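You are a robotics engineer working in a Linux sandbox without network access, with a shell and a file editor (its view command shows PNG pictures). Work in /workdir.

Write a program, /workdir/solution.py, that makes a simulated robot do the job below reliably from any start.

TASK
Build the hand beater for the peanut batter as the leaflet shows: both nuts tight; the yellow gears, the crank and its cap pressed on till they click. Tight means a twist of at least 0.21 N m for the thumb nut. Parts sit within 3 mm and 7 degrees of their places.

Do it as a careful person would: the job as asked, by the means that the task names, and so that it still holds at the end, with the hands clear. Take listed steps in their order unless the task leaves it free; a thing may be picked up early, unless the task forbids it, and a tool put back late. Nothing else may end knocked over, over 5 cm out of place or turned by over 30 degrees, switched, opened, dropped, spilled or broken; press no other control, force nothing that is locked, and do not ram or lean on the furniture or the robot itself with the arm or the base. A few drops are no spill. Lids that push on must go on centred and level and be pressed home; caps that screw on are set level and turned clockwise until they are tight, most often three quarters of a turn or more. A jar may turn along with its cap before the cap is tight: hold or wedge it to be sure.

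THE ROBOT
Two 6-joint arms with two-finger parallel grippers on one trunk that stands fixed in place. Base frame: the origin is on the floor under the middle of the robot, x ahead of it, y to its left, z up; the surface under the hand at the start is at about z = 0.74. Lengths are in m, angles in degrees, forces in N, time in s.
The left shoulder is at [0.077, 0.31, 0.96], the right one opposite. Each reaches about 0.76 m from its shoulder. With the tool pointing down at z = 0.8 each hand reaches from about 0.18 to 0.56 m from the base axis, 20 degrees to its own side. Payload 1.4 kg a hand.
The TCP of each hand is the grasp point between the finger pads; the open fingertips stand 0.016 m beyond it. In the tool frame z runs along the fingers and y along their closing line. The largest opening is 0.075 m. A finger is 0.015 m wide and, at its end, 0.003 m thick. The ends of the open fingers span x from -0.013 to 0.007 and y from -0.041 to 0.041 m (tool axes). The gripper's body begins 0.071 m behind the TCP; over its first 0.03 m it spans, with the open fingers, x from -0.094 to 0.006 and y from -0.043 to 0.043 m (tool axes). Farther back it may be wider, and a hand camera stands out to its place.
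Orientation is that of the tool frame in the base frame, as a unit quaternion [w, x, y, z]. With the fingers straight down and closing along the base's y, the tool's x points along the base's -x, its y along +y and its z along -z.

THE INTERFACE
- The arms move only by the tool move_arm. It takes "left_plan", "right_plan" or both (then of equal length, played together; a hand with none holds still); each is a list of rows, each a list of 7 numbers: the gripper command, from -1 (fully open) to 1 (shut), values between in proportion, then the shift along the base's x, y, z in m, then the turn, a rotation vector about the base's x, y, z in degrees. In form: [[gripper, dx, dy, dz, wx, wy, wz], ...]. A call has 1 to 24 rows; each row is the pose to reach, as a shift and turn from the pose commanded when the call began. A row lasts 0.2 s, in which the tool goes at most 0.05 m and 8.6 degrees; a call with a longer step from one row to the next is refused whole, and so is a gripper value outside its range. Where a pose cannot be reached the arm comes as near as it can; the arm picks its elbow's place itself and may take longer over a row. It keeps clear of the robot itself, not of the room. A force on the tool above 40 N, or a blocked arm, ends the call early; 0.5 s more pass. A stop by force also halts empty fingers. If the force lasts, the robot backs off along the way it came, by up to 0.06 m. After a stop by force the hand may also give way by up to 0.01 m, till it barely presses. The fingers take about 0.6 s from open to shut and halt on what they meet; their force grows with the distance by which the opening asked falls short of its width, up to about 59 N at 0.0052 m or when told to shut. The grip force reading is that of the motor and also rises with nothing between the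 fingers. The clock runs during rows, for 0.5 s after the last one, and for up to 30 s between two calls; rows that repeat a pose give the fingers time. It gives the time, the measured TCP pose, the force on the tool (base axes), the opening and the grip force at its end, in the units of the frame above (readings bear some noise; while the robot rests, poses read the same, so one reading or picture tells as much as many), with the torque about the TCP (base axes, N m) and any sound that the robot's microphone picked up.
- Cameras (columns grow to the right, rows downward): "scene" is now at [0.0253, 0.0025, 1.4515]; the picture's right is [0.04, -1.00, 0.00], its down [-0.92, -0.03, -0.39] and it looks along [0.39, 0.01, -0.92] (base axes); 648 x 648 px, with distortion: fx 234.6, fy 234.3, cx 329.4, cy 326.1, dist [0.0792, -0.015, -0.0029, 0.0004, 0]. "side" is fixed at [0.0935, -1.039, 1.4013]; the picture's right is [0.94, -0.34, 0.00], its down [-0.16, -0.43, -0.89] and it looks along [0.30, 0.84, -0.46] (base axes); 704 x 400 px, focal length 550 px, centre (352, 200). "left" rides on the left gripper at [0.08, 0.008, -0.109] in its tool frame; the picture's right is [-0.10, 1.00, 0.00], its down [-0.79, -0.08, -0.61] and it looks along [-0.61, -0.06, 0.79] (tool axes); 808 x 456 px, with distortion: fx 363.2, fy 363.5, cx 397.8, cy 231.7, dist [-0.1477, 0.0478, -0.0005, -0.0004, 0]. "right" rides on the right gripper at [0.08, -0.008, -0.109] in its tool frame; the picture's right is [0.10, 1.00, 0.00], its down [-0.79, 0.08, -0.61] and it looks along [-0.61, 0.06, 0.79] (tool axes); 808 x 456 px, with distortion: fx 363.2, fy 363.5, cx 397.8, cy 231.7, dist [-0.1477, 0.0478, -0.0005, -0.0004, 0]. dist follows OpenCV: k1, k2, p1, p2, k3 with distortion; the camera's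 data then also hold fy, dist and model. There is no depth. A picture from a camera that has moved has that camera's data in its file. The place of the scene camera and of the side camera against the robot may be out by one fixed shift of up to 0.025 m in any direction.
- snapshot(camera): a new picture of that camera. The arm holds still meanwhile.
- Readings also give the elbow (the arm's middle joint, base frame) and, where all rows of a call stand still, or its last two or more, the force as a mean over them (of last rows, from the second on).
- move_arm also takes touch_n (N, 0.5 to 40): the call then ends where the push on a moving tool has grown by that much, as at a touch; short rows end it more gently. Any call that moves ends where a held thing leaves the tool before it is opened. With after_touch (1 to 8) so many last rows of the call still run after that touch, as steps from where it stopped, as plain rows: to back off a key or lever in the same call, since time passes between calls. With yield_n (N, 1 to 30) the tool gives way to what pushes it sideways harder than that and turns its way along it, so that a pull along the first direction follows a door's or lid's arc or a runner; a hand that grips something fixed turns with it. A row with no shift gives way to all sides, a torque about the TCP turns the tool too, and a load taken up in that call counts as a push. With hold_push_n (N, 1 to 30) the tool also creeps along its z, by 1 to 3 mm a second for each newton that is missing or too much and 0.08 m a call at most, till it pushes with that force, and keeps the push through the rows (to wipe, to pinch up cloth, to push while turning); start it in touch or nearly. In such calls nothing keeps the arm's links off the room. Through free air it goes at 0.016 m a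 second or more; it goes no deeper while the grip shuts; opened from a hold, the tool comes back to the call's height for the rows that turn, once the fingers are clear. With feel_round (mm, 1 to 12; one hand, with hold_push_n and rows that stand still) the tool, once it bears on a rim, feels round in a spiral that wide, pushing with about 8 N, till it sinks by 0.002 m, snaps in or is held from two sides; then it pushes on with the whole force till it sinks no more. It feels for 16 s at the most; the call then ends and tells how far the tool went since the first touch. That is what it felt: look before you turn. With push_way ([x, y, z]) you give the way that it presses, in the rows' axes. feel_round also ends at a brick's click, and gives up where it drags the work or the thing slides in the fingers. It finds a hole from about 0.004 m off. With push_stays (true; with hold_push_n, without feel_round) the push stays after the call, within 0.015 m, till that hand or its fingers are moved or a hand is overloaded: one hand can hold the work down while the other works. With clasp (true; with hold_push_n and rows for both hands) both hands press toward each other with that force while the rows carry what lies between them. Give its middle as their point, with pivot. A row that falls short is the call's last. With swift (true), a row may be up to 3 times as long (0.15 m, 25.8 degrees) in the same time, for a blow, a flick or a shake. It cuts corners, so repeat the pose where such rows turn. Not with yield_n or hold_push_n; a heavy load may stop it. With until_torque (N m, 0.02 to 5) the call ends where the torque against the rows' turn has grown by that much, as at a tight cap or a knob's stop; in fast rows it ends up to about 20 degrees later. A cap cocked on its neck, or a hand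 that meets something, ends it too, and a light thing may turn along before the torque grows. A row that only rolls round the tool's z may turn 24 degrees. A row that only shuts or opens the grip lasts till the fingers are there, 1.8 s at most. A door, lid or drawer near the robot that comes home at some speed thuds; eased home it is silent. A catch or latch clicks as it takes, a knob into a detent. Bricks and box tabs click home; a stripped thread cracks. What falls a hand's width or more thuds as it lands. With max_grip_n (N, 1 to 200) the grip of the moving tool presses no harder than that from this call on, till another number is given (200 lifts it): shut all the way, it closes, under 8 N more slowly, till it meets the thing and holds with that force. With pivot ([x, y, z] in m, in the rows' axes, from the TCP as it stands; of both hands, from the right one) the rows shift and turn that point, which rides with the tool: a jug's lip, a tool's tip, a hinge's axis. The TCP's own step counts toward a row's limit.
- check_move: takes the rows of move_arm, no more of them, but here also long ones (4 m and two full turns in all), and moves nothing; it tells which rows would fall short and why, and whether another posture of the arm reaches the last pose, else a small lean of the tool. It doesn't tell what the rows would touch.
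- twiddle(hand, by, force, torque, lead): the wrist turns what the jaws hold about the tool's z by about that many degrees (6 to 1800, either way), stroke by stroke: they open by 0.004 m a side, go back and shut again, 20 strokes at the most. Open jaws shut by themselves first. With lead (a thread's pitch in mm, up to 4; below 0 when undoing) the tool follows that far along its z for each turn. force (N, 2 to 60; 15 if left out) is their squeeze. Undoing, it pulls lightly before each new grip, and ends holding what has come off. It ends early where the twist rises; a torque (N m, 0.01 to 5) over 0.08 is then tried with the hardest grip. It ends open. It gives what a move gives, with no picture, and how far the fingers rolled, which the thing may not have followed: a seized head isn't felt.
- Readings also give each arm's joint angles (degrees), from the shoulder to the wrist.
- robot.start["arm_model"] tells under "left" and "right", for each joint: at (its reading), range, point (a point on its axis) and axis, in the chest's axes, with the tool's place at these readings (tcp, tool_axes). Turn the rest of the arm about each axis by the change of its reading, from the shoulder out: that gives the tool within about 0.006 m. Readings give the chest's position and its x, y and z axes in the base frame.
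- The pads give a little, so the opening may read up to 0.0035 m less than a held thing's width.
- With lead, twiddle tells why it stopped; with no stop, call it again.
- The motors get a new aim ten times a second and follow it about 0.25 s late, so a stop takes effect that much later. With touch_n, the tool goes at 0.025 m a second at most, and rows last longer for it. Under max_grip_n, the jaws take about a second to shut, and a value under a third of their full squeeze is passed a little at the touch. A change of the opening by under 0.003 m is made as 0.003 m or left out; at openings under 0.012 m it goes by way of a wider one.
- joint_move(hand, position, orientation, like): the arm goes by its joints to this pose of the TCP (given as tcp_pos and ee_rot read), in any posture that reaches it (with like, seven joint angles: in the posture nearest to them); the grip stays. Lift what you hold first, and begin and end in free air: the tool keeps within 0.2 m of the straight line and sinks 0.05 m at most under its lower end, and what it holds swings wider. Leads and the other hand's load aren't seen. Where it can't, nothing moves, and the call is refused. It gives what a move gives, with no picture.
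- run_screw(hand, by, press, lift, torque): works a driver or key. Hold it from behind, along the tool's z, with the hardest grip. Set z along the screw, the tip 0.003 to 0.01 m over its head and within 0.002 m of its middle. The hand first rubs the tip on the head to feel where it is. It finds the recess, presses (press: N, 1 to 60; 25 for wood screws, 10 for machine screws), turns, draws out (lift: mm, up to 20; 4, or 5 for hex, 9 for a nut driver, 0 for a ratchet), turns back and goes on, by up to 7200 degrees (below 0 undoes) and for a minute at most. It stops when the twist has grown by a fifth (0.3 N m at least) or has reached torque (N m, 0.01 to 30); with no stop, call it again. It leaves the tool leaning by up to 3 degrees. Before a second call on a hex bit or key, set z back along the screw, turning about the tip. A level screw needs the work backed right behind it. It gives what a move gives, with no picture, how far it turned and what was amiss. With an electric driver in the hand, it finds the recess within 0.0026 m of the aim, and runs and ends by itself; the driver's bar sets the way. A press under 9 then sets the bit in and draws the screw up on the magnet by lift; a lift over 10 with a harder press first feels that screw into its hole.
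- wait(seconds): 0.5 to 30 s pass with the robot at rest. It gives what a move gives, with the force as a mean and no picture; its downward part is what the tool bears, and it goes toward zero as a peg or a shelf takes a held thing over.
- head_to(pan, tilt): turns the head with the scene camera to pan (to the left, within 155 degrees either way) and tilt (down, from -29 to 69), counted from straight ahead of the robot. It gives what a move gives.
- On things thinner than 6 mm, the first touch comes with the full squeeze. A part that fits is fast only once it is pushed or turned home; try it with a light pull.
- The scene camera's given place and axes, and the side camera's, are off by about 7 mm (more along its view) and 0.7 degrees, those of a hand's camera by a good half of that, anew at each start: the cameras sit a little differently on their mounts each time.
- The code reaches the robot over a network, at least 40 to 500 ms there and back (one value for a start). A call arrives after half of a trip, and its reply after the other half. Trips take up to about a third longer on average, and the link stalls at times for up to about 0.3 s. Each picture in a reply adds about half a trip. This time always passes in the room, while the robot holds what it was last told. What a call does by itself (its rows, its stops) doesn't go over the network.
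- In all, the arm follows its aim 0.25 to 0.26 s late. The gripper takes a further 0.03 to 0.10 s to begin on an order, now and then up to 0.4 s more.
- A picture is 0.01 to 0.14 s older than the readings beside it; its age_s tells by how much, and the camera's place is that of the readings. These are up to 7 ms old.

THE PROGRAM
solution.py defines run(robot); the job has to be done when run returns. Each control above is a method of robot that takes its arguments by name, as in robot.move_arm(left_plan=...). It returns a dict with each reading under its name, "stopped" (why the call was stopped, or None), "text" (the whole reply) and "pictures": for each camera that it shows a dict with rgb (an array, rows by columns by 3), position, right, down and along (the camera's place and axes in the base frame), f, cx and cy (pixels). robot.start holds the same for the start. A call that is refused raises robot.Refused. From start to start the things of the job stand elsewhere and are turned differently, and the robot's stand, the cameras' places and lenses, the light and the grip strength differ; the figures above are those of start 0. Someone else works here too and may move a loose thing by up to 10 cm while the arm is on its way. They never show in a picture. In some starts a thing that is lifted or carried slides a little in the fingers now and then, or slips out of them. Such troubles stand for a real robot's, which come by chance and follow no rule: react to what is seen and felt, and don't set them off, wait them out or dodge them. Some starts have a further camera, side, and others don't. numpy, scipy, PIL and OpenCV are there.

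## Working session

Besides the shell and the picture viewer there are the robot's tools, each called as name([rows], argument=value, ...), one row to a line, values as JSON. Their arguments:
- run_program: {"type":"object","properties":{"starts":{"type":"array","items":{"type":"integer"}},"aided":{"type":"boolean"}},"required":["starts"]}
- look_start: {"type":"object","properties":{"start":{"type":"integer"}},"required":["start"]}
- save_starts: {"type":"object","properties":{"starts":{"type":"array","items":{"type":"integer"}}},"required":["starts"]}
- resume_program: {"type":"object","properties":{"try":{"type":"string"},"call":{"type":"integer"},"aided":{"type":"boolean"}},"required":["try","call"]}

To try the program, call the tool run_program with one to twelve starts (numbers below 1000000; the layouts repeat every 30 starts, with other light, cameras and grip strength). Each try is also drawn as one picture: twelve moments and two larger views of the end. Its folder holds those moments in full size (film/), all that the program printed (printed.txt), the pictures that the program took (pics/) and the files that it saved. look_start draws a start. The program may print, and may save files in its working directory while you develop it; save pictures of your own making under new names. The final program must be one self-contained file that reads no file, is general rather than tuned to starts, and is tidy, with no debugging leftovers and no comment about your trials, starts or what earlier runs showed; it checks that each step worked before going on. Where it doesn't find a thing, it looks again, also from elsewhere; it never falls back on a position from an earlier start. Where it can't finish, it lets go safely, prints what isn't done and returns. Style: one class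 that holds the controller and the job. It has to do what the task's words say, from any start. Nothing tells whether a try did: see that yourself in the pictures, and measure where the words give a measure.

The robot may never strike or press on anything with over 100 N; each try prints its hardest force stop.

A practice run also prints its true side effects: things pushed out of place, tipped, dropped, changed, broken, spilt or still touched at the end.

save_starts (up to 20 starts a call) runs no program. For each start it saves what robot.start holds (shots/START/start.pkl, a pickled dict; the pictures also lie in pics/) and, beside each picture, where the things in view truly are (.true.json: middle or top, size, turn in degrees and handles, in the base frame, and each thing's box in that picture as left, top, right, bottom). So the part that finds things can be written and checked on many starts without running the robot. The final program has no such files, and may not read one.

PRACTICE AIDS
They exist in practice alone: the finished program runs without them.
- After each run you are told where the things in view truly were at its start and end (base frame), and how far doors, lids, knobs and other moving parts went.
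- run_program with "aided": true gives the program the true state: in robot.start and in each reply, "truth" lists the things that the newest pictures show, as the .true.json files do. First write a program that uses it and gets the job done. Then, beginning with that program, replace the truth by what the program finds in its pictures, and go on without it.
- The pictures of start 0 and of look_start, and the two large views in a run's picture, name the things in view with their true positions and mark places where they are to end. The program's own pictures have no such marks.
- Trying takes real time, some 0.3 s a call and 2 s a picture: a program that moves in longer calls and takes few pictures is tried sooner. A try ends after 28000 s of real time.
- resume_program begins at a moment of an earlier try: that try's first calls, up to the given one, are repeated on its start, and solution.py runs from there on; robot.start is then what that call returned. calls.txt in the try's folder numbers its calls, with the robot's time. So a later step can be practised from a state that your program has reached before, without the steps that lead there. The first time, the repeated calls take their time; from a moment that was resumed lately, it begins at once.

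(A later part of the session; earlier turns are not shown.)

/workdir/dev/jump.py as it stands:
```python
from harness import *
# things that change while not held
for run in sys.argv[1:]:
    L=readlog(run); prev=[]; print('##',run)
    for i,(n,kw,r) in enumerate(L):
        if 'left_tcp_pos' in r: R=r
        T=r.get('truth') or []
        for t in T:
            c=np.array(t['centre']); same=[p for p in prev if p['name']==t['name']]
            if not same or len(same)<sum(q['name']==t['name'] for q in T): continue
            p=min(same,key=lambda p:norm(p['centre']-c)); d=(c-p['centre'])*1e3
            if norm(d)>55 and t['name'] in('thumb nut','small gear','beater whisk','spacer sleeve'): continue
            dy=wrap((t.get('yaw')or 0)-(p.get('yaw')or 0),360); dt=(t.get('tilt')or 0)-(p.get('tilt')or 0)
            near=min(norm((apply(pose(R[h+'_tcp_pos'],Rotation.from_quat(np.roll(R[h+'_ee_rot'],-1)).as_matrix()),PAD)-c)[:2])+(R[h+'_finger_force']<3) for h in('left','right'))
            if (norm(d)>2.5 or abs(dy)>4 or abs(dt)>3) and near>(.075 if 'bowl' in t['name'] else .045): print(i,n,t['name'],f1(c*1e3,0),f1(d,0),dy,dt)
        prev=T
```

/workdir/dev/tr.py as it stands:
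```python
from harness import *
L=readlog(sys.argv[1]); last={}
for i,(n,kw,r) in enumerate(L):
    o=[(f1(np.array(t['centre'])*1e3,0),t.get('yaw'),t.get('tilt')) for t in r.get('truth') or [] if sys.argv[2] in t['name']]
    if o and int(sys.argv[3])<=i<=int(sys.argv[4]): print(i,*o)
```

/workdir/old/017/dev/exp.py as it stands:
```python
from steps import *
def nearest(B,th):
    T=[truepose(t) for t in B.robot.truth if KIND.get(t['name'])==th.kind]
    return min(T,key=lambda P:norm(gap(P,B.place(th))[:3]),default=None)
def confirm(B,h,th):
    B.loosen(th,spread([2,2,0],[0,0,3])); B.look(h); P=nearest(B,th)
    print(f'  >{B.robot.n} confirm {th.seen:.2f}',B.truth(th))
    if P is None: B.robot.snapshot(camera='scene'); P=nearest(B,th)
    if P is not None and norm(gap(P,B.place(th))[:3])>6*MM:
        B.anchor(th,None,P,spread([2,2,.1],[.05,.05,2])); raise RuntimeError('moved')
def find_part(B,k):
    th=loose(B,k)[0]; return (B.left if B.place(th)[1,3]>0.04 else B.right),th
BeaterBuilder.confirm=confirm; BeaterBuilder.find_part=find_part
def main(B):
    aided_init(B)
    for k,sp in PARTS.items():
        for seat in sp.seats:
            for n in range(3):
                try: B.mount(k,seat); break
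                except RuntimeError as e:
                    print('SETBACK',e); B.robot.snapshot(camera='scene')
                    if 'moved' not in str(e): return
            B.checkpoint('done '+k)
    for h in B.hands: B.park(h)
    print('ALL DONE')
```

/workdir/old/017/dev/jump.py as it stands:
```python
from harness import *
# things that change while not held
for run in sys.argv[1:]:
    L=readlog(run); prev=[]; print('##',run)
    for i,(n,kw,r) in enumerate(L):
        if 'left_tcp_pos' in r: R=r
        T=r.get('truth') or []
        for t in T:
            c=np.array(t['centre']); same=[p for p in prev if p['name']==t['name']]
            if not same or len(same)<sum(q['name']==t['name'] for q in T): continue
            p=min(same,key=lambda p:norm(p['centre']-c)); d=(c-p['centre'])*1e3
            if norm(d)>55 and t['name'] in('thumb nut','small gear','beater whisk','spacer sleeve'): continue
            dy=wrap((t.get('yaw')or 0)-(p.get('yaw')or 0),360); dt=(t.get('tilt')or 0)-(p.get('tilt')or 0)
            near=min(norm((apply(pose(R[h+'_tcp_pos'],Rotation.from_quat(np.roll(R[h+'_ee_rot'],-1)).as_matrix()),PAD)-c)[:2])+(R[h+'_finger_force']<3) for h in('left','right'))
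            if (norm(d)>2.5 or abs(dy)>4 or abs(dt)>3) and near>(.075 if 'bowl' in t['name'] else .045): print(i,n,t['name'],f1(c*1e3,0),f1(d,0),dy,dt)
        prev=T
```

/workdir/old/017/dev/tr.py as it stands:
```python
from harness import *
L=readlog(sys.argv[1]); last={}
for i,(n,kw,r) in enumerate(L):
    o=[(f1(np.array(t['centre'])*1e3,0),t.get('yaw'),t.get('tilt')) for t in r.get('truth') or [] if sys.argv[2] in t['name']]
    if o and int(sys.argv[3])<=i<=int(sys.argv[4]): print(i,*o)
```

run_program(starts=[39,42,47,56,53,40], aided=true)

```text
start 39: the program ran to its end; ended at 1332 s after 572 calls; force stops 0; side effects: none; picture: runs/019_start39/film.png
truly, at the start (base frame, m): beater stand middle [0.504, 0.038, 0.808], turned -81.0 degrees; beater bowl middle [0.422, 0.315, 0.778], turned -90.0 degrees; gear deck middle [0.605, -0.24, 0.771], turned -90.0 degrees; spacer sleeve middle [0.517, 0.21, 0.781], turned -90.0 degrees; beater whisk middle [0.607, 0.275, 0.795], turned -90.0 degrees; spacer sleeve middle [0.457, 0.21, 0.781], turned -90.0 degrees; beater whisk middle [0.607, 0.21, 0.795], turned -90.0 degrees; large gear middle [0.462, -0.175, 0.778], turned -90.0 degrees; gear bridge middle [0.53, -0.24, 0.767], turned -90.0 degrees; small gear middle [0.387, -0.165, 0.758], turned -90.0 degrees; thumb nut middle [0.387, -0.305, 0.755], turned -90.0 degrees; small gear middle [0.387, -0.235, 0.758], turned -90.0 degrees; thumb nut middle [0.387, -0.365, 0.755], turned -90.0 degrees; beater crank middle [0.462, -0.283, 0.767], turned -90.0 degrees; hub cap middle [0.462, -0.365, 0.755], turned -90.0 degrees; whisk tray middle [0.497, 0.31, 0.778], turned -90.0 degrees
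truly, at the end (base frame, m): beater stand middle [0.503, 0.037, 0.808], turned -81.0 degrees; beater bowl middle [0.503, 0.04, 0.782], turned -119.0 degrees; gear deck middle [0.503, 0.036, 0.831], turned -81.0 degrees; spacer sleeve middle [0.491, 0.117, 0.785], turned -147.0 degrees; beater whisk middle [0.508, -0.001, 0.805], turned -118.0 degrees; spacer sleeve middle [0.516, -0.041, 0.785], turned -134.0 degrees; beater whisk middle [0.497, 0.073, 0.805], turned -88.0 degrees; large gear middle [0.504, 0.036, 0.857], turned -83.0 degrees; gear bridge middle [0.504, 0.037, 0.845], turned -81.0 degrees; small gear middle [0.497, 0.073, 0.846], turned -49.0 degrees; thumb nut middle [0.491, 0.116, 0.871], turned -74.0 degrees; small gear middle [0.508, -0.001, 0.846], turned -81.0 degrees; thumb nut middle [0.516, -0.042, 0.871], turned -83.0 degrees; beater crank middle [0.508, 0.012, 0.894], turned -80.0 degrees; hub cap middle [0.504, 0.035, 0.901], turned -30.0 degrees; whisk tray middle [0.496, 0.31, 0.778], turned -90.0 degrees
real 2904 cpu 167 calls 572 pics 164

start 42: the program ran to its end; ended at 1078 s after 559 calls; force stops 0; side effects: none; picture: runs/019_start42/film.png
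truly, at the start (base frame, m): beater stand middle [0.491, 0.046, 0.808], turned -94.0 degrees; beater bowl middle [0.415, 0.321, 0.778], turned -85.0 degrees; gear deck middle [0.605, -0.24, 0.771], turned -90.0 degrees; spacer sleeve middle [0.518, 0.224, 0.781], turned -85.0 degrees; beater whisk middle [0.603, 0.296, 0.795], turned -85.0 degrees; spacer sleeve middle [0.459, 0.219, 0.781], turned -85.0 degrees; beater whisk middle [0.608, 0.231, 0.795], turned -85.0 degrees; large gear middle [0.462, -0.175, 0.778], turned -90.0 degrees; gear bridge middle [0.53, -0.24, 0.767], turned -90.0 degrees; small gear middle [0.387, -0.165, 0.758], turned -90.0 degrees; thumb nut middle [0.387, -0.305, 0.755], turned -90.0 degrees; small gear middle [0.387, -0.235, 0.758], turned -90.0 degrees; thumb nut middle [0.387, -0.365, 0.755], turned -90.0 degrees; beater crank middle [0.462, -0.283, 0.767], turned -90.0 degrees; hub cap middle [0.462, -0.365, 0.755], turned -90.0 degrees; gear tray middle [0.497, -0.26, 0.749], turned -90.0 degrees
truly, at the end (base frame, m): beater stand middle [0.491, 0.046, 0.808], turned -94.0 degrees; beater bowl middle [0.493, 0.046, 0.782], turned -129.0 degrees; gear deck middle [0.491, 0.045, 0.831], turned -94.0 degrees; spacer sleeve middle [0.497, 0.126, 0.785], turned -145.0 degrees; beater whisk middle [0.488, 0.008, 0.805], turned -114.0 degrees; spacer sleeve middle [0.485, -0.034, 0.785], turned -144.0 degrees; beater whisk middle [0.493, 0.083, 0.805], turned -113.0 degrees; large gear middle [0.491, 0.045, 0.857], turned -56.0 degrees; gear bridge middle [0.491, 0.045, 0.845], turned -94.0 degrees; small gear middle [0.488, 0.008, 0.846], turned -94.0 degrees; thumb nut middle [0.497, 0.125, 0.871], turned -68.0 degrees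; small gear middle [0.493, 0.083, 0.846], turned -64.0 degrees; thumb nut middle [0.485, -0.034, 0.871], turned -84.0 degrees; beater crank middle [0.489, 0.021, 0.894], turned -94.0 degrees; hub cap middle [0.491, 0.044, 0.901], turned -30.0 degrees; whisk tray middle [0.49, 0.322, 0.778], turned -85.0 degrees
real 2557 cpu 163 calls 559 pics 158

start 47: the program ran to its end; ended at 2009 s after 904 calls; force stops 0; side effects: none; picture: runs/019_start47/film.png
truly, at the start (base frame, m): beater stand middle [0.507, 0.073, 0.808], turned -75.0 degrees; beater bowl middle [0.413, 0.375, 0.778], turned -91.0 degrees; gear deck middle [0.605, -0.19, 0.771], turned -90.0 degrees; spacer sleeve middle [0.507, 0.269, 0.781], turned -91.0 degrees; beater whisk middle [0.597, 0.333, 0.795], turned -91.0 degrees; spacer sleeve middle [0.447, 0.269, 0.781], turned -91.0 degrees; beater whisk middle [0.597, 0.268, 0.795], turned -91.0 degrees; large gear middle [0.462, -0.125, 0.778], turned -90.0 degrees; gear bridge middle [0.53, -0.19, 0.767], turned -90.0 degrees; small gear middle [0.387, -0.115, 0.758], turned -90.0 degrees; thumb nut middle [0.387, -0.255, 0.755], turned -90.0 degrees; small gear middle [0.387, -0.185, 0.758], turned -90.0 degrees; thumb nut middle [0.387, -0.315, 0.755], turned -90.0 degrees; beater crank middle [0.462, -0.233, 0.767], turned -90.0 degrees; hub cap middle [0.462, -0.315, 0.755], turned -90.0 degrees; gear tray middle [0.497, -0.21, 0.749], turned -90.0 degrees
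truly, at the end (base frame, m): beater stand middle [0.506, 0.072, 0.808], turned -76.0 degrees; beater bowl middle [0.507, 0.072, 0.782], turned -119.0 degrees; gear deck middle [0.506, 0.073, 0.831], turned -76.0 degrees; spacer sleeve middle [0.487, 0.15, 0.785], turned -150.0 degrees; beater whisk middle [0.497, 0.11, 0.805], turned -97.0 degrees; spacer sleeve middle [0.526, -0.005, 0.785], turned -151.0 degrees; beater whisk middle [0.515, 0.036, 0.805], turned -119.0 degrees; large gear middle [0.506, 0.072, 0.857], turned -58.0 degrees; gear bridge middle [0.507, 0.072, 0.845], turned -76.0 degrees; small gear middle [0.515, 0.036, 0.846], turned -75.0 degrees; thumb nut middle [0.486, 0.15, 0.871], turned -63.0 degrees; small gear middle [0.497, 0.11, 0.846], turned -41.0 degrees; thumb nut middle [0.526, -0.005, 0.871], turned -85.0 degrees; beater crank middle [0.512, 0.049, 0.894], turned -78.0 degrees; hub cap middle [0.507, 0.072, 0.9], turned -45.0 degrees; whisk tray middle [0.487, 0.369, 0.778], turned -91.0 degrees
real 4733 cpu 262 calls 904 pics 245

start 56: the program ran to its end; ended at 1489 s after 773 calls; force stops 0; side effects: none; picture: runs/019_start56/film.png
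truly, at the start (base frame, m): beater stand middle [0.506, 0.073, 0.808], turned -69.0 degrees; beater bowl middle [0.413, 0.361, 0.778], turned -86.0 degrees; gear deck middle [0.605, -0.19, 0.771], turned -90.0 degrees; spacer sleeve middle [0.515, 0.264, 0.781], turned -86.0 degrees; beater whisk middle [0.6, 0.336, 0.795], turned -86.0 degrees; spacer sleeve middle [0.456, 0.259, 0.781], turned -86.0 degrees; beater whisk middle [0.605, 0.271, 0.795], turned -86.0 degrees; large gear middle [0.462, -0.125, 0.778], turned -90.0 degrees; gear bridge middle [0.53, -0.19, 0.767], turned -90.0 degrees; small gear middle [0.387, -0.115, 0.758], turned -90.0 degrees; thumb nut middle [0.387, -0.255, 0.755], turned -90.0 degrees; small gear middle [0.387, -0.185, 0.758], turned -90.0 degrees; thumb nut middle [0.387, -0.315, 0.755], turned -90.0 degrees; beater crank middle [0.462, -0.233, 0.767], turned -90.0 degrees; hub cap middle [0.462, -0.315, 0.755], turned -90.0 degrees; gear tray middle [0.497, -0.21, 0.749], turned -90.0 degrees
truly, at the end (base frame, m): beater stand middle [0.505, 0.072, 0.808], turned -69.0 degrees; beater bowl middle [0.508, 0.071, 0.782], turned -114.0 degrees; gear deck middle [0.505, 0.072, 0.831], turned -69.0 degrees; spacer sleeve middle [0.477, 0.147, 0.785], turned -146.0 degrees; beater whisk middle [0.519, 0.037, 0.805], turned -113.0 degrees; spacer sleeve middle [0.534, -0.003, 0.785], turned -134.0 degrees; beater whisk middle [0.491, 0.107, 0.805], turned -142.0 degrees; large gear middle [0.506, 0.072, 0.857], turned -71.0 degrees; gear bridge middle [0.506, 0.072, 0.845], turned -69.0 degrees; small gear middle [0.491, 0.107, 0.846], turned -95.0 degrees; thumb nut middle [0.534, -0.003, 0.871], turned -82.0 degrees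; small gear middle [0.519, 0.037, 0.846], turned -68.0 degrees; thumb nut middle [0.477, 0.147, 0.871], turned -78.0 degrees; beater crank middle [0.515, 0.05, 0.894], turned -67.0 degrees; hub cap middle [0.506, 0.071, 0.901], turned -44.0 degrees; whisk tray middle [0.487, 0.362, 0.778], turned -86.0 degrees
real 3533 cpu 214 calls 773 pics 187

start 53: the program ran to its end; ended at 401 s after 242 calls; force stops 0; side effects: none; picture: runs/019_start53/film.png
truly, at the start (base frame, m): beater stand middle [0.498, 0.076, 0.808], turned -108.0 degrees; beater bowl middle [0.426, 0.379, 0.778], turned -91.0 degrees; gear deck middle [0.605, -0.19, 0.771], turned -90.0 degrees; spacer sleeve middle [0.519, 0.272, 0.781], turned -91.0 degrees; beater whisk middle [0.61, 0.336, 0.795], turned -91.0 degrees; spacer sleeve middle [0.459, 0.273, 0.781], turned -91.0 degrees; beater whisk middle [0.609, 0.271, 0.795], turned -91.0 degrees; large gear middle [0.462, -0.125, 0.778], turned -90.0 degrees; gear bridge middle [0.53, -0.19, 0.767], turned -90.0 degrees; small gear middle [0.387, -0.115, 0.758], turned -90.0 degrees; thumb nut middle [0.387, -0.255, 0.755], turned -90.0 degrees; small gear middle [0.387, -0.185, 0.758], turned -90.0 degrees; thumb nut middle [0.387, -0.315, 0.755], turned -90.0 degrees; beater crank middle [0.462, -0.233, 0.767], turned -90.0 degrees; hub cap middle [0.462, -0.315, 0.755], turned -90.0 degrees; whisk tray middle [0.501, 0.373, 0.778], turned -91.0 degrees
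truly, at the end (base frame, m): beater stand middle [0.497, 0.076, 0.808], turned -108.0 degrees; beater bowl middle [0.529, 0.076, 0.787], turned -86.0 degrees; gear deck middle [0.498, 0.076, 0.831], turned -108.0 degrees; spacer sleeve middle [0.522, 0.152, 0.785], turned -104.0 degrees; beater whisk middle [0.488, 0.052, 0.813], turned -55.0 degrees; spacer sleeve middle [0.472, 0.0, 0.785], turned -107.0 degrees; beater whisk middle [0.511, 0.112, 0.805], turned -118.0 degrees; large gear middle [0.462, -0.125, 0.778], turned -90.0 degrees; gear bridge middle [0.53, -0.19, 0.767], turned -90.0 degrees; small gear middle [0.387, -0.115, 0.758], turned -90.0 degrees; thumb nut middle [0.387, -0.255, 0.755], turned -90.0 degrees; small gear middle [0.511, 0.112, 0.846], turned -48.0 degrees; thumb nut middle [0.387, -0.315, 0.755], turned -90.0 degrees; beater crank middle [0.462, -0.233, 0.767], turned -90.0 degrees; hub cap middle [0.462, -0.315, 0.755], turned -90.0 degrees; whisk tray middle [0.5, 0.373, 0.778], turned -91.0 degrees
real 746 cpu 94 calls 242 pics 97

start 40: the program ran to its end; ended at 1134 s after 555 calls; force stops 0; side effects: none; picture: runs/019_start40/film.png
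truly, at the start (base frame, m): beater stand middle [0.451, 0.059, 0.808], turned -90.0 degrees; beater bowl middle [0.372, 0.383, 0.778], turned -90.0 degrees; gear deck middle [0.558, -0.193, 0.771], turned -90.0 degrees; spacer sleeve middle [0.468, 0.279, 0.781], turned -90.0 degrees; beater whisk middle [0.558, 0.344, 0.795], turned -90.0 degrees; spacer sleeve middle [0.408, 0.278, 0.781], turned -90.0 degrees; beater whisk middle [0.558, 0.279, 0.795], turned -90.0 degrees; large gear middle [0.414, -0.129, 0.778], turned -90.0 degrees; gear bridge middle [0.483, -0.193, 0.767], turned -90.0 degrees; small gear middle [0.339, -0.119, 0.758], turned -90.0 degrees; thumb nut middle [0.34, -0.259, 0.755], turned -90.0 degrees; small gear middle [0.34, -0.189, 0.758], turned -90.0 degrees; thumb nut middle [0.341, -0.319, 0.755], turned -90.0 degrees; beater crank middle [0.415, -0.237, 0.767], turned -90.0 degrees; hub cap middle [0.416, -0.319, 0.755], turned -90.0 degrees; gear tray middle [0.45, -0.214, 0.749], turned -90.0 degrees
truly, at the end (base frame, m): beater stand middle [0.451, 0.059, 0.808], turned -90.0 degrees; beater bowl middle [0.451, 0.058, 0.782], turned -133.0 degrees; gear deck middle [0.45, 0.059, 0.831], turned -90.0 degrees; spacer sleeve middle [0.451, 0.139, 0.785], turned -163.0 degrees; beater whisk middle [0.45, 0.022, 0.805], turned -129.0 degrees; spacer sleeve middle [0.45, -0.021, 0.785], turned -164.0 degrees; beater whisk middle [0.451, 0.097, 0.805], turned -131.0 degrees; large gear middle [0.45, 0.059, 0.856], turned -69.0 degrees; gear bridge middle [0.451, 0.058, 0.845], turned -90.0 degrees; small gear middle [0.451, 0.097, 0.846], turned -67.0 degrees; thumb nut middle [0.451, 0.139, 0.871], turned -66.0 degrees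; small gear middle [0.45, 0.022, 0.846], turned -60.0 degrees; thumb nut middle [0.45, -0.021, 0.871], turned -87.0 degrees; beater crank middle [0.45, 0.036, 0.894], turned -91.0 degrees; hub cap middle [0.45, 0.059, 0.9], turned -44.0 degrees; whisk tray middle [0.447, 0.379, 0.778], turned -90.0 degrees
real 2551 cpu 168 calls 555 pics 166
```

```bash
cd /workdir; mkdir -p old/019 && cp -r src dev old/019/; for d in runs/019_*; do echo "## $d"; grep -E "Setback|forget|Not done|built|Trace|reach|stopped" $d/out.txt | grep -v "twist\|torque" | cut -c1-130 | uniq -c | head -14; echo jolts $(grep -c JOLT $d/out.txt) shifted $(grep -c shifted $d/out.txt) stirs $(grep -c stirred $d/out.txt); done; grep "== CK" runs/019_start42/out.txt | awk '{printf "%s:%s/%d ",$3,$5,$7}'
```

```text
## runs/019_start39
      1   > forget blue gear true-est [-45.4 17.0 -0.5] yaw -89.0/-90 tilt 0 z [8 69] 
      1 The beater is built.
jolts 0 shifted 7 stirs 0
## runs/019_start40
      1   > forget sleeve true-est [-12.1 1.8 -0.0] yaw -90.0/-84 tilt 0 z [8 74] 
      1 Setback: the sleeve is no longer where it was seen
      1 The beater is built.
jolts 0 shifted 5 stirs 0
## runs/019_start42
      1 The beater is built.
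jolts 2 shifted 2 stirs 1
## runs/019_start47
      4 Setback: the bridge does not go on
      1 Setback: the right hand does not get to its place
      1    #841 r 2r d[0.0 0.0 0.0 0.0 0.0 0.0] z886.0 F[0 0 0] T[-0.01 -0.01 0.00] o39.7/0 lag[0.0 0.0 0.0 0.0 0.0 0.0]  {'right hand out
      1    #872 r 10r d[7.3 4.1 55.9 2.0 -2.1 -0.3] z935.8 F[-4 -2 1] T[0.05 -0.14 -0.04] o30.7/0 lag[0.0 0.0 0.0 0.0 0.0 0.0] {'swift': F
      1 The beater is built.
jolts 0 shifted 4 stirs 18
## runs/019_start53
      1   > forget whisk true-est [-9.1 17.1 7.4] yaw -55.0/-125 tilt 27 z [23 123] 
      1 Setback: the whisk does not sit in its place
      1 Setback: the whisk is nowhere to be seen
      1 Not done: fit a whisk, fit a yellow gear, fit a blue gear, fit a bridge, fit a nut, fit a nut, fit a crank, fit a cap
jolts 1 shifted 3 stirs 0
## runs/019_start56
      1 Setback: the right hand does not get to its place
      1   > forget nut true-est [-8.5 49.6 -0.4] yaw -90.0/-89 tilt 0 z [8 22] 
      1 Setback: the nut is no longer where it was seen
      1 The beater is built.
jolts 8 shifted 3 stirs 3
13:35/86 12:61/128 11:88/171 10:115/216 9:140/257 8:165/297 7:195/347 6:222/392 5:251/439 4:277/484 4:303/527 3:386/727 3:413/769 2:496/968 1:527/1020 0:557/1070 
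```

```bash
cd /workdir && grep -E "turn |nut 0|sweep" runs/019_start42/out.txt | cut -c1-110 | sed 's/ None//; s/ turn//' | tr -d '\n' | sed 's/true-est[^>]*//g' | cut -c1-2000; echo; cd dev; python jump.py 19:53 | head -20
```

```text
   sweep left [ 46.  24.   1. -21. -44. -66. -89.]  >309 nut 0.68 nut [0.0 0.3 0.1 -0.2 0.1 0.2] >311 0.02 0.5  >315 0.11 0.5  >319 0.04 0.6  >323 0.01 0.7  >327 0.01 0.7  >330 nut 0.68 nut [-0.0 0.3 -2.4 -0.2 0.1 1.8] >332 0.13 0.1  >336 0.01 0.9  >340 0.0 0.4  >344 0.02 0.6  >348 0.06 -0.1  >351 nut 0.65 nut [-0.1 0.4 -4.8 -0.1 0.1 3.0] >353 0.08 1.0  >357 0.06 0.4  >361 0.01 0.6  >365 0.02 1.2  >369 -0.02 1.3  >372 nut 0.62 nut [-0.1 0.3 -7.1 0.0 -0.1 5.9] >374 0.1 1.3  >378 -0.03 0.0 stopped in row 3 (left hand): the torque grew by the amount asked; the commanded pose is  >381 nut 0.61 nut [-0.1 0.3 -7.4 -0.1 -0.1 28.1] >383 0.49 2.3   sweep right [100.  78.  55.  33.  10. -12. -35.]  >419 nut 0.68 nut [-0.1 -0.3 0.2 -0.0 -0.1 -0.0] >421 0.05 -0.1  >425 -0.01 0.3  >429 0.1 0.1  >433 -0.01 0.2  >437 0.09 -0.1  >440 nut 0.68 nut [0.1 -0.3 -2.2 0.0 -0.1 -1.6] >442 0.02 0.3  >446 0.05 0.3  >450 0.14 0.3  >454 0.1 -0.1  >458 0.03 -0.1  >461 nut 0.68 nut [0.2 -0.3 -4.5 0.0 -0.1 -3.8] >463 0.1 -0.2  >467 0.05 -0.1  >471 0.02 -0.1  >475 -0.01 -0.3  >479 0.01 0.0  >482 nut 0.65 nut [0.2 -0.3 -6.9 0.1 0.0 -8.0] >484 0.12 0.8  >488 -0.15 0.0 stopped in row 3 (right hand): the torque grew by the amount asked; the commanded pose i  >491 nut 0.61 nut [0.1 -0.4 -7.3 0.1 0.2 -11.4] >493 0.61 2.4

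## 19:53
175 move_arm beater whisk [509 110 805] [-2 -2 0] 1.0 -1
197 move_arm beater whisk [489 53 814] [4 14 9] 68.0 31
199 move_arm beater whisk [488 52 813] [-1 -1 -1] -1.0 -4
```

```bash
cd /workdir && awk '/#190 /,/#206 /' runs/019_start53/out.txt | sed "s/{'swift': False}//" | cut -c1-175; cd dev; python tr.py 19:53 bowl 30 242 | awk '{k=$0; sub(/^[0-9]+ /,"",k); if(k!=p) print; p=k}'; python tr.py 19:53 whisk\  140 210 >/dev/null;  python tr.py 19:53 "beater whisk" 144 210 | awk '{k=$0; sub(/^[0-9]+ /,"",k); if(k!=p) print; p=k}' | tail -14
```

```text
   #190 fit right 0.59/0.60 sta63 yel53 dec71 bow67 whi51
   #191 fit left 0.56/0.55 sta57 yel35 dec67 bow59 sle64 sle56 whi60 whi51
  >191 off yellow gear [2.9 -1.9 63.3 -0.0 0.0 -1.1] true-est [-12.6 4.9 -0.8] yaw -49.0/-49 tilt 0 z [159 179] 
   #192 r 10r d[-1.6 1.3 -42.9 0.0 -0.1 0.8] z885.7 F[6 5 1] T[-0.10 0.02 -0.06] o14.5/56 lag[-0.5 -1.5 1.2 -0.2 0.4 -0.1]  
   #193 fit right 0.59/0.60 sta42 yel51 dec61 bow68 whi54
   #194 fit left 0.56/0.56 sta57 yel35 dec66 bow63 sle64 sle58 whi61 whi41
  >194 off yellow gear [0.2 -0.2 21.9 -0.1 0.1 -0.1] true-est [-11.9 5.3 -0.5] yaw -48.0/-48 tilt 0 z [117 138] 
   #195 r 2r d[-0.2 0.3 -4.3 0.0 -0.0 0.1] z880.4 F[2 2 0] T[0.01 0.08 -0.02] o14.5/56 lag[-1.7 -1.5 0.3 -0.3 0.5 -0.2]  
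   #196 r 12r d[-7.5 -7.5 -25.6 -2.3 2.4 -0.2] z864.8 F[-2 -2 -0] T[0.08 -0.07 0.00] o14.5/56 lag[4.5 4.8 10.2 1.3 -1.5 0.1]  
  >196 entry yellow gear [-2.5 -1.8 1.0 -0.8 0.6 0.1] 
   #197 r 8r d[3.0 3.1 -3.6 1.0 -1.0 0.1] z864.7 F[3 2 4] T[-0.05 0.04 0.02] o14.5/56 lag[4.4 3.8 13.7 1.3 -1.5 0.0]  
  >197 down yellow gear [0.5 1.1 1.1 0.1 -0.4 0.2] 
   #198 r 8r d[-26.4 -26.0 -51.1 -7.2 7.4 -0.5] z862.0 F[-0 -1 9] T[0.02 -0.03 0.02] o14.5/56 lag[29.3 29.2 62.2 8.2 -8.7 0.6]  
  >198 9 yellow gear [-0.7 -0.2 -1.6 -0.2 -0.2 0.2] 
   #199 r 5r d[-20.5 -18.5 -30.5 -4.8 4.9 -0.2] z860.0 F[-2 -2 14] T[0.12 -0.09 0.00] o14.5/56 lag[48.6 46.2 90.7 12.4 -13.1 0.6]  
  >199 14 yellow gear [-2.1 -2.0 -3.7 -0.8 0.4 -0.0] 
   #200 r 5r d[-21.6 -20.2 -27.0 -4.8 4.9 -0.2] z857.8 F[-0 -1 19] T[0.15 -0.10 -0.01] o14.5/56 lag[69.4 65.0 115.5 17.0 -17.7 0.7]  
  >200 19 yellow gear [-3.3 -3.1 -6.0 -1.0 0.6 -0.0] 
   #201 r 5r d[-22.4 -21.4 -23.3 -4.8 4.9 -0.2] z852.3 F[-3 -3 23] T[0.22 -0.24 -0.05] o14.5/56 lag[90.4 84.2 133.3 21.2 -21.8 0.9]  {'heard': 'snap'}
  >201 24 yellow gear [-5.8 -4.7 -11.6 -1.6 1.4 0.1] 
   #202 r 21r d[88.6 81.8 125.5 20.7 -21.2 0.8] z863.2 F[-3 -2 1] T[0.17 -0.10 -0.02] o14.5/56 lag[6.3 7.6 18.6 2.4 -2.4 0.2]  
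   #203 r 10r d[7.5 8.6 58.2 2.7 -2.8 0.4] z895.5 F[-2 -1 -2] T[-0.01 -0.04 0.01] o26.4/0 lag[-1.3 -1.5 -7.3 -0.5 0.7 0.0]  
   #204 fit left 0.48/0.48 sta58 yel36 dec60 bow13 sle55 sle31 whi19 whi18
   #205 fit right 0.51/0.51 sta64 yel55 dec65 bow4 whi23
  >205 free 0.55 yellow gear [1.5 0.2 0.1 -0.1 0.1 0.3] true-est [-12.0 4.6 -0.7] yaw -48.0/-48 tilt 0 z [96 116] 
  >205 free 0.19 whisk [0.1 -0.9 -0.0 0.5 -0.8 -2.5] true-est [-9.1 17.1 7.4] yaw -55.0/-125 tilt 27 z [23 123] 
  > forget whisk true-est [-9.1 17.1 7.4] yaw -55.0/-125 tilt 27 z [23 123] 
Setback: the whisk does not sit in its place
   #206 l 13r d[-153.2 245.9 18.9 10.4 16.9 -10.7] z976.3 F[0 -2 0] T[0.01 -0.02 0.03] o74.9/0 lag[2.8 0.9 0.1 0.1 -0.4 -0.0]  
30 ('[499 76 796]', -135.0, 0)
31 ('[499 76 796]', -136.0, 0)
32 ('[498 76 782]', -136.0, 0)
197 ('[528 76 787]', -86.0, 3)
199 ('[528 76 787]', -86.0, 2)
202 ('[529 76 787]', -86.0, 1)
161 ('[488 41 805]', -121.0, 0) ('[509 116 939]', -120.0, 1)
164 ('[488 41 805]', -121.0, 0) ('[511 113 876]', -121.0, 2)
165 ('[488 41 805]', -121.0, 0) ('[509 114 872]', -121.0, 2)
166 ('[488 41 805]', -121.0, 0) ('[508 112 872]', -121.0, 2)
168 ('[488 41 805]', -121.0, 0) ('[511 110 874]', -121.0, 2)
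169 ('[488 41 805]', -121.0, 0) ('[510 111 873]', -121.0, 2)
172 ('[488 41 805]', -121.0, 0) ('[512 110 823]', -121.0, 2)
173 ('[488 41 805]', -121.0, 0) ('[510 111 820]', -121.0, 1)
174 ('[486 40 805]', -121.0, 1) ('[511 112 805]', -121.0, 1)
175 ('[486 39 805]', -121.0, 0) ('[509 110 805]', -120.0, 0)
196 ('[485 39 805]', -121.0, 0) ('[509 110 805]', -120.0, 0)
197 ('[489 53 814]', -53.0, 31) ('[511 112 805]', -118.0, 0)
198 ('[489 53 814]', -54.0, 31) ('[511 112 805]', -118.0, 0)
199 ('[488 52 813]', -55.0, 27) ('[511 112 805]', -118.0, 0)
```

```bash
cd /workdir/dev; python jump.py 19:39 19:40 19:56 19:42 17:1 17:2 17:6 17:17 17:23 17:26 2>&1 | grep -v -E "\[-?[0-2] -?[0-2] -?[0-2]\]" | cut -c1-100 | head -40; for a in "9 197 202" "12 200 206"; do set -- $a; awk "/#$2 /,/#$3 /" ../runs/017_start$1/out.txt | sed "s/{'swift': False}//; s/T\[[^]]*\]//" | grep -v "fit" | cut -c1-130; done
```

```text
## 19:39
176 move_arm large gear [437 -157 778] [-25 18 0] 1.0 0
## 19:40
## 19:56
349 move_arm gear bridge [507 73 845] [0 0 -5] 0.0 -1
354 move_arm thumb nut [391 -205 755] [4 50 0] 0.0 0
355 snapshot thumb nut [392 -199 755] [1 6 0] 0.0 0
## 19:42
## 17:1
166 move_arm beater whisk [478 40 805] [3 0 0] 21.0 1
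## 17:2
59 move_arm spacer sleeve [481 2 785] [0 0 -3] -1.0 -1
## 17:6
## 17:17
210 move_arm small gear [391 -134 758] [4 51 0] 14.0 0
## 17:23
## 17:26
299 move_arm beater whisk [495 109 807] [3 2 2] 3.0 11
299 move_arm small gear [488 106 847] [-4 -1 1] 3.0 11
301 move_arm large gear [506 74 857] [4 2 0] 5.0 -6
301 move_arm gear bridge [488 58 846] [6 3 3] 0.0 1
301 move_arm small gear [493 109 846] [4 2 -1] -12.0 -6
301 move_arm small gear [520 38 846] [3 1 -1] -4.0 -6
302 move_arm gear bridge [385 23 759] [-103 -35 -87] 9.0 174
750 move_arm beater crank [512 48 894] [-4 -2 0] -9.0 0
   #197 r 3r d[1.0 1.3 -7.0 0.3 -0.4 0.0] z873.2 F[6 6 2]  o14.6/52 lag[2.8 2.7 12.9 1.3 -1.2 0.0]  
  >197 down yellow gear [-1.3 -1.6 0.7 0.0 0.1 -0.1] 
   #198 r 6r d[-20.1 -16.8 -39.1 -4.9 5.9 0.1] z870.6 F[6 6 10]  o14.6/52 lag[22.1 19.5 49.4 6.0 -6.7 -0.1]  
  >198 9 yellow gear [-2.2 -1.9 -1.9 -0.2 0.6 0.0] 
   #199 r 5r d[-15.8 -13.2 -25.4 -3.5 4.3 0.1] z868.7 F[6 6 16]  o14.6/52 lag[35.8 34.3 72.9 9.3 -10.7 0.0]  
  >199 14 yellow gear [-3.5 -1.3 -3.9 -0.4 0.7 0.1] 
   #200 r 5r d[-17.4 -13.3 -23.2 -3.5 4.3 0.2] z865.7 F[-2 -1 17]  o14.6/52 lag[52.0 47.6 93.1 12.9 -14.6 -0.3]  {'heard': 'snap'}
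  >200 19 yellow gear [-4.9 -1.4 -6.9 -0.4 1.1 -0.0] 
   #201 r 8r d[55.1 46.5 93.7 12.6 -15.3 -0.3] z872.2 F[-3 -4 -1]  o14.6/52 lag[-0.2 0.6 5.9 0.2 -0.1 -0.1]  
   #202 r 3r d[1.2 0.7 5.6 0.3 -0.4 -0.3] z872.7 F[3 3 2]  o14.6/52 lag[-1.8 0.0 0.8 -0.0 0.2 0.1]  
   #200 r 2r d[1.2 0.5 2.6 0.3 -0.3 0.0] z889.9 F[4 3 0]  o14.5/50 lag[-1.6 -1.6 -2.5 -0.6 0.0 -0.3]  
  >202 off yellow gear [0.3 -1.1 20.1 -0.1 -0.3 -0.0] true-est [-1.0 -0.9 -0.7] yaw -64.0/-64 tilt 1 z [116 137] 
   #203 r 2r d[-0.4 1.2 -2.9 0.0 0.1 0.1] z889.7 F[1 0 0]  o14.5/51 lag[-1.4 -2.1 0.2 -0.4 -0.0 -0.3]  
   #204 r 11r d[-5.9 -5.3 -23.1 -2.0 2.1 -0.1] z870.4 F[3 2 2]  o14.5/51 lag[2.7 2.0 4.0 0.7 -1.0 -0.2]  
  >204 entry yellow gear [-2.2 -2.3 0.7 -0.7 0.8 0.1] 
   #205 r 3r d[0.9 1.1 -7.1 0.4 -0.4 0.0] z869.9 F[-1 0 2]  o14.5/51 lag[1.6 0.9 10.6 0.6 -1.0 -0.1]  
  >205 down yellow gear [-2.1 -2.2 0.2 -0.4 0.4 0.2] 
   #206 r 6r d[-18.8 -17.8 -39.6 -5.4 5.5 -0.1] z867.4 F[1 2 10]  o14.5/51 lag[19.5 18.4 47.7 6.0 -6.6 0.2]  
```

```bash
cd /workdir && ls && wc -l src/*.py && cat solution.py && cat dev/harness.py && cat dev/lib.py && cat dev/exp.py
```

```text
__pycache__
ck
dev
lay.py
old
pics
runs
shots
show
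solution.py
src
start0
v
  103 src/a_math.py
  111 src/b_solids.py
  191 src/c_vision.py
   57 src/d_shapes.py
   76 src/e_arm.py
   39 src/f_parts.py
  158 src/g_model.py
  104 src/h_seeing.py
  125 src/i_motion.py
  278 src/j_job.py
 1242 total
import sys; sys.path.insert(0,'/workdir/dev')
from harness import run
from lib import *
import hashlib,traceback
def key(r): return hashlib.md5(repr((r['clock'],list(r['left_tcp_pos']),list(r['right_tcp_pos']))).encode()).hexdigest()[:12]
STD=('left_','right_','chest','head','truth','pictures','text','clock','arm_model')
class Proxy:
    def __init__(s,robot): s.r=robot; s.start=robot.start; s.Refused=robot.Refused; s.n=0; s.last=robot.start; s.lastn=0; s.truth=robot.start.get('truth'); s.f=open('log.pk','wb'); s.dump('start',{},robot.start); s.verbose=True; s.npic=0
    def dump(s,name,kw,r):
        r=dict(r); r['pictures']={k:{**p,'rgb':cv2.imencode('.png',np.asarray(p['rgb']),[cv2.IMWRITE_PNG_COMPRESSION,1])[1]} for k,p in (r.get('pictures') or {}).items()}
        pickle.dump((name,kw,r),s.f); s.f.flush()
    def tell(s,h):
        if s.verbose: print(s.line[0],'lag['+' '.join(f'{x:.1f}' for x in gap(h.local,h.aim)/U)+']',*s.line[1:])
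    def __getattr__(s,name):
        def call(**kw):
            s.n+=1; r=getattr(s.r,name)(**kw); s.dump(name,kw,r)
            if r.get('truth'): s.truth=r['truth']
            if name=='snapshot': s.npic+=1
            if 'left_tcp_pos' in r:
                s.last=r; s.lastn=s.n
                extra={k:v for k,v in r.items() if (not k.startswith(STD) or k.split('_',1)[-1] not in('tcp_pos','ee_rot','ft_force','ft_torque','opening','finger_force','elbow','joint angles') and k.startswith(STD[:2])) and 'joints allow' not in k and 'mean' not in k and not k.startswith('stopped ') and v is not None}
                for h in('left','right'):
                    if s.verbose and (h+'_plan' in kw or kw.get('hand')==h):
                        rows=kw.get(h+'_plan',[[0]*7]); o={k:v for k,v in kw.items() if 'plan' not in k and k not in('push_way','pivot')}
                        f=lambda v,n=1:' '.join(f'{x:.{n}f}' for x in v)
                        s.line=(f"   #{s.n} {h[0]} {len(rows)}r d[{f(np.array(rows[-1][1:])*[1e3,1e3,1e3,1,1,1])}] z{r[h+'_tcp_pos'][2]*1e3:.1f} F[{f(r[h+'_ft_force'],0)}] T[{f(r[h+'_ft_torque'],2)}] o{r[h+'_opening']*1e3:.1f}/{r[h+'_finger_force']:.0f}",o or '',extra or '')
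            return r
        return call
def readlog(run):
    f=open(glob.glob('/workdir/runs/%03d_%s/log.pk'%(int(str(run).split(':')[0]),'start'+str(run).split(':')[1] if ':' in str(run) else '*'))[0],'rb'); L=[]
    while True:
        try: L.append(pickle.load(f))
        except EOFError: return L
def unpack(r): return {**r,'pictures':{k:{**p,'rgb':cv2.imdecode(p['rgb'],1)} for k,p in r['pictures'].items()}}
def sig(r): return np.r_[r['clock']*10,np.array([*r['left_tcp_pos'],*r['right_tcp_pos']])*1e3]
def ckname(r,n): return '/workdir/ck/%d_'%n+'_'.join('%.1f'%x for x in sig(r))+'.pkl'
def checkpoint(B,tag):
    if not isinstance(B.robot,Proxy): return
    B.take_reading(B.robot.wait(seconds=0.5)); os.makedirs('/workdir/ck',exist_ok=True)
    if os.path.exists("/workdir/ck/on"): pickle.dump({k:v for k,v in B.__dict__.items() if k!='robot'},open(ckname(B.robot.last,B.robot.n),'wb'))
    print(f'== CK {tag} call {B.robot.n} clock {B.robot.last["clock"]} pics {B.robot.npic}',flush=True)
def restore(robot):
    if 'arm_model' in robot.start and robot.start['clock']<1: return BeaterBuilder(robot)
    B=BeaterBuilder.__new__(BeaterBuilder); f=min(glob.glob('/workdir/ck/*_*.pkl'),key=lambda f:norm(np.array(os.path.basename(f)[:-4].split('_')[1:],float)-sig(robot.start))); print('restored',f,sig(robot.start))
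    B.__dict__=pickle.load(open(f,'rb')); B.robot=robot; [vars(h).setdefault('bias',np.zeros(6)) for h in B.hands]; robot.n=robot.lastn=int(os.path.basename(f).split('_')[0]); B.take_reading(robot.start)
    B.shapes=kit_shapes()
    for t in B.things: t.pieces=B.shapes[t.kind]
    for h in B.hands: h.fingers[0].pieces,h.fingers[1].pieces,h.pieces=gripper_shapes(h.side)
    return B
def f1(v,n=1): return '['+' '.join(f'{x:.{n}f}' for x in v)+']'
def truth(B,th):
    P=B.place(th); C=np.vstack([p.corners for p in th.pieces]); c=apply(P,(C.min(0)+C.max(0))/2)
    T=[t for t in B.robot.truth or [] if KIND.get(t['name'])==th.kind]
    if not T: return ''
    t=min(T,key=lambda t:norm(t['centre']-c))
    return f"true-est {f1((t['centre']-c)*1e3)} yaw {t.get('yaw')}/{yaw_of(P)/DEG:.0f} tilt {t.get('tilt')} z {f1((np.array(t['foot_top_z'])-.74)*1e3,0)} "+str({k:v for k,v in t.items() if k not in('name','centre','size','yaw','tilt','foot_top_z','box')} or '')
def note(B,a,b):
    c=b if B.state is b.state else a
    if not hasattr(c,'view'): return
    view=c.view
    print(f'   #{B.robot.n} fit',view.camera.parent.name if view.camera.parent else 'scene',f'{a.share:.2f}/{b.share:.2f}'+' JOLT'*(c is b),' '.join(f'{w.kind[:3]}{x*100:.0f}' for w,x in zip(c.wanted,c.shares) if x==x and (w.parent is not None and w.kind!='finger' or w.kind=='stand' or x<.3)))
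    view.line,view.trust=c.line,c.trust
    os.makedirs('o',exist_ok=True); cv2.imwrite(f'o/{B.robot.n}.jpg',draw(view,2,view.camera.parent is not None)[:,:,::-1],[cv2.IMWRITE_JPEG_QUALITY,80])
def tried(B,th,f,score,view):
    x=B.state; B.state=f.state
    print('   tried',th.kind,view.camera.parent.name if view.camera.parent else 'scene',f'{score:.2f} {f.share:.2f}',f1(B.place(th)[:3,3]*1e3,0),B.truth(th)[:45],f'cpu{time.process_time():.0f}'); B.state=x
BeaterBuilder.tried=tried
BeaterBuilder.checkpoint=checkpoint; BeaterBuilder.truth=truth; BeaterBuilder.note=note
def run(robot):
    import exp
    out=sys.stdout; sys.stdout=open('out.txt','w',buffering=1)
    t=time.time(); B=restore(Proxy(robot))
    try: exp.main(B)
    except Exception: print(traceback.format_exc()); print(traceback.format_exc()[-700:],file=out)
    sys.stdout=out
    print('real',int(time.time()-t),'cpu',int(time.process_time()),'calls',B.robot.n,'pics',B.robot.npic)
def report(B,t,tag='off'):
    print(f'  >{B.robot.n}',tag,t.kind,f1(B.off_seat(t)/U if tag!='held' else B.state[t.slots]/U),B.truth(t) if B.robot.n!=B.robot.lastn else '')
BeaterBuilder.report=report
import os
os.environ['OPENBLAS_NUM_THREADS']='1'
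import sys,glob,pickle,time,json
sys.path.insert(0,'/workdir'); sys.path.insert(0,'/workdir/dev')
_src=''.join(open(f).read() for f in sorted(glob.glob('/workdir/src/*.py')))
_fn=f'/tmp/all_{os.getpid()}.py'; open(_fn,'w').write(_src)
exec(compile(_src,_fn,'exec'))
from mont import mont,load
import lay
np.set_printoptions(precision=2,suppress=True,linewidth=200)
U=spread(1,1)
KIND={'beater stand':'stand','beater bowl':'bowl','spacer sleeve':'sleeve','gear deck':'deck','beater whisk':'whisk','small gear':'yellow gear','large gear':'blue gear','gear bridge':'bridge','thumb nut':'nut','beater crank':'crank','hub cap':'cap','gear tray':'tray','whisk tray':'tray'}
def truepose(t):
    P=level([*t['centre'][:2],t['foot_top_z'][0]],(t['yaw']+22.5*('nut' in t['name']))*DEG)
    return P@pose((-.0235,0,0)) if 'crank' in t['name'] else P
def draw(view,sc=2,flip=True,line=None):
    im=cv2.resize(view.rgb,None,fx=sc,fy=sc,interpolation=cv2.INTER_CUBIC)
    tr=getattr(view,'trust',None) if line is None else None
    line=line or view.line
    for i,p in enumerate(line.pixel):
        c=(0,255,0) if tr is None or tr[i]>.4 else (255,0,255)
        cv2.circle(im,tuple(int(v) for v in np.round(((p+.5)*sc-.5)*16)),14,c,-1,cv2.LINE_AA,4)
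    return im[::-1,::-1].copy() if flip else im
from harness import *
def main(B): B.build()
```

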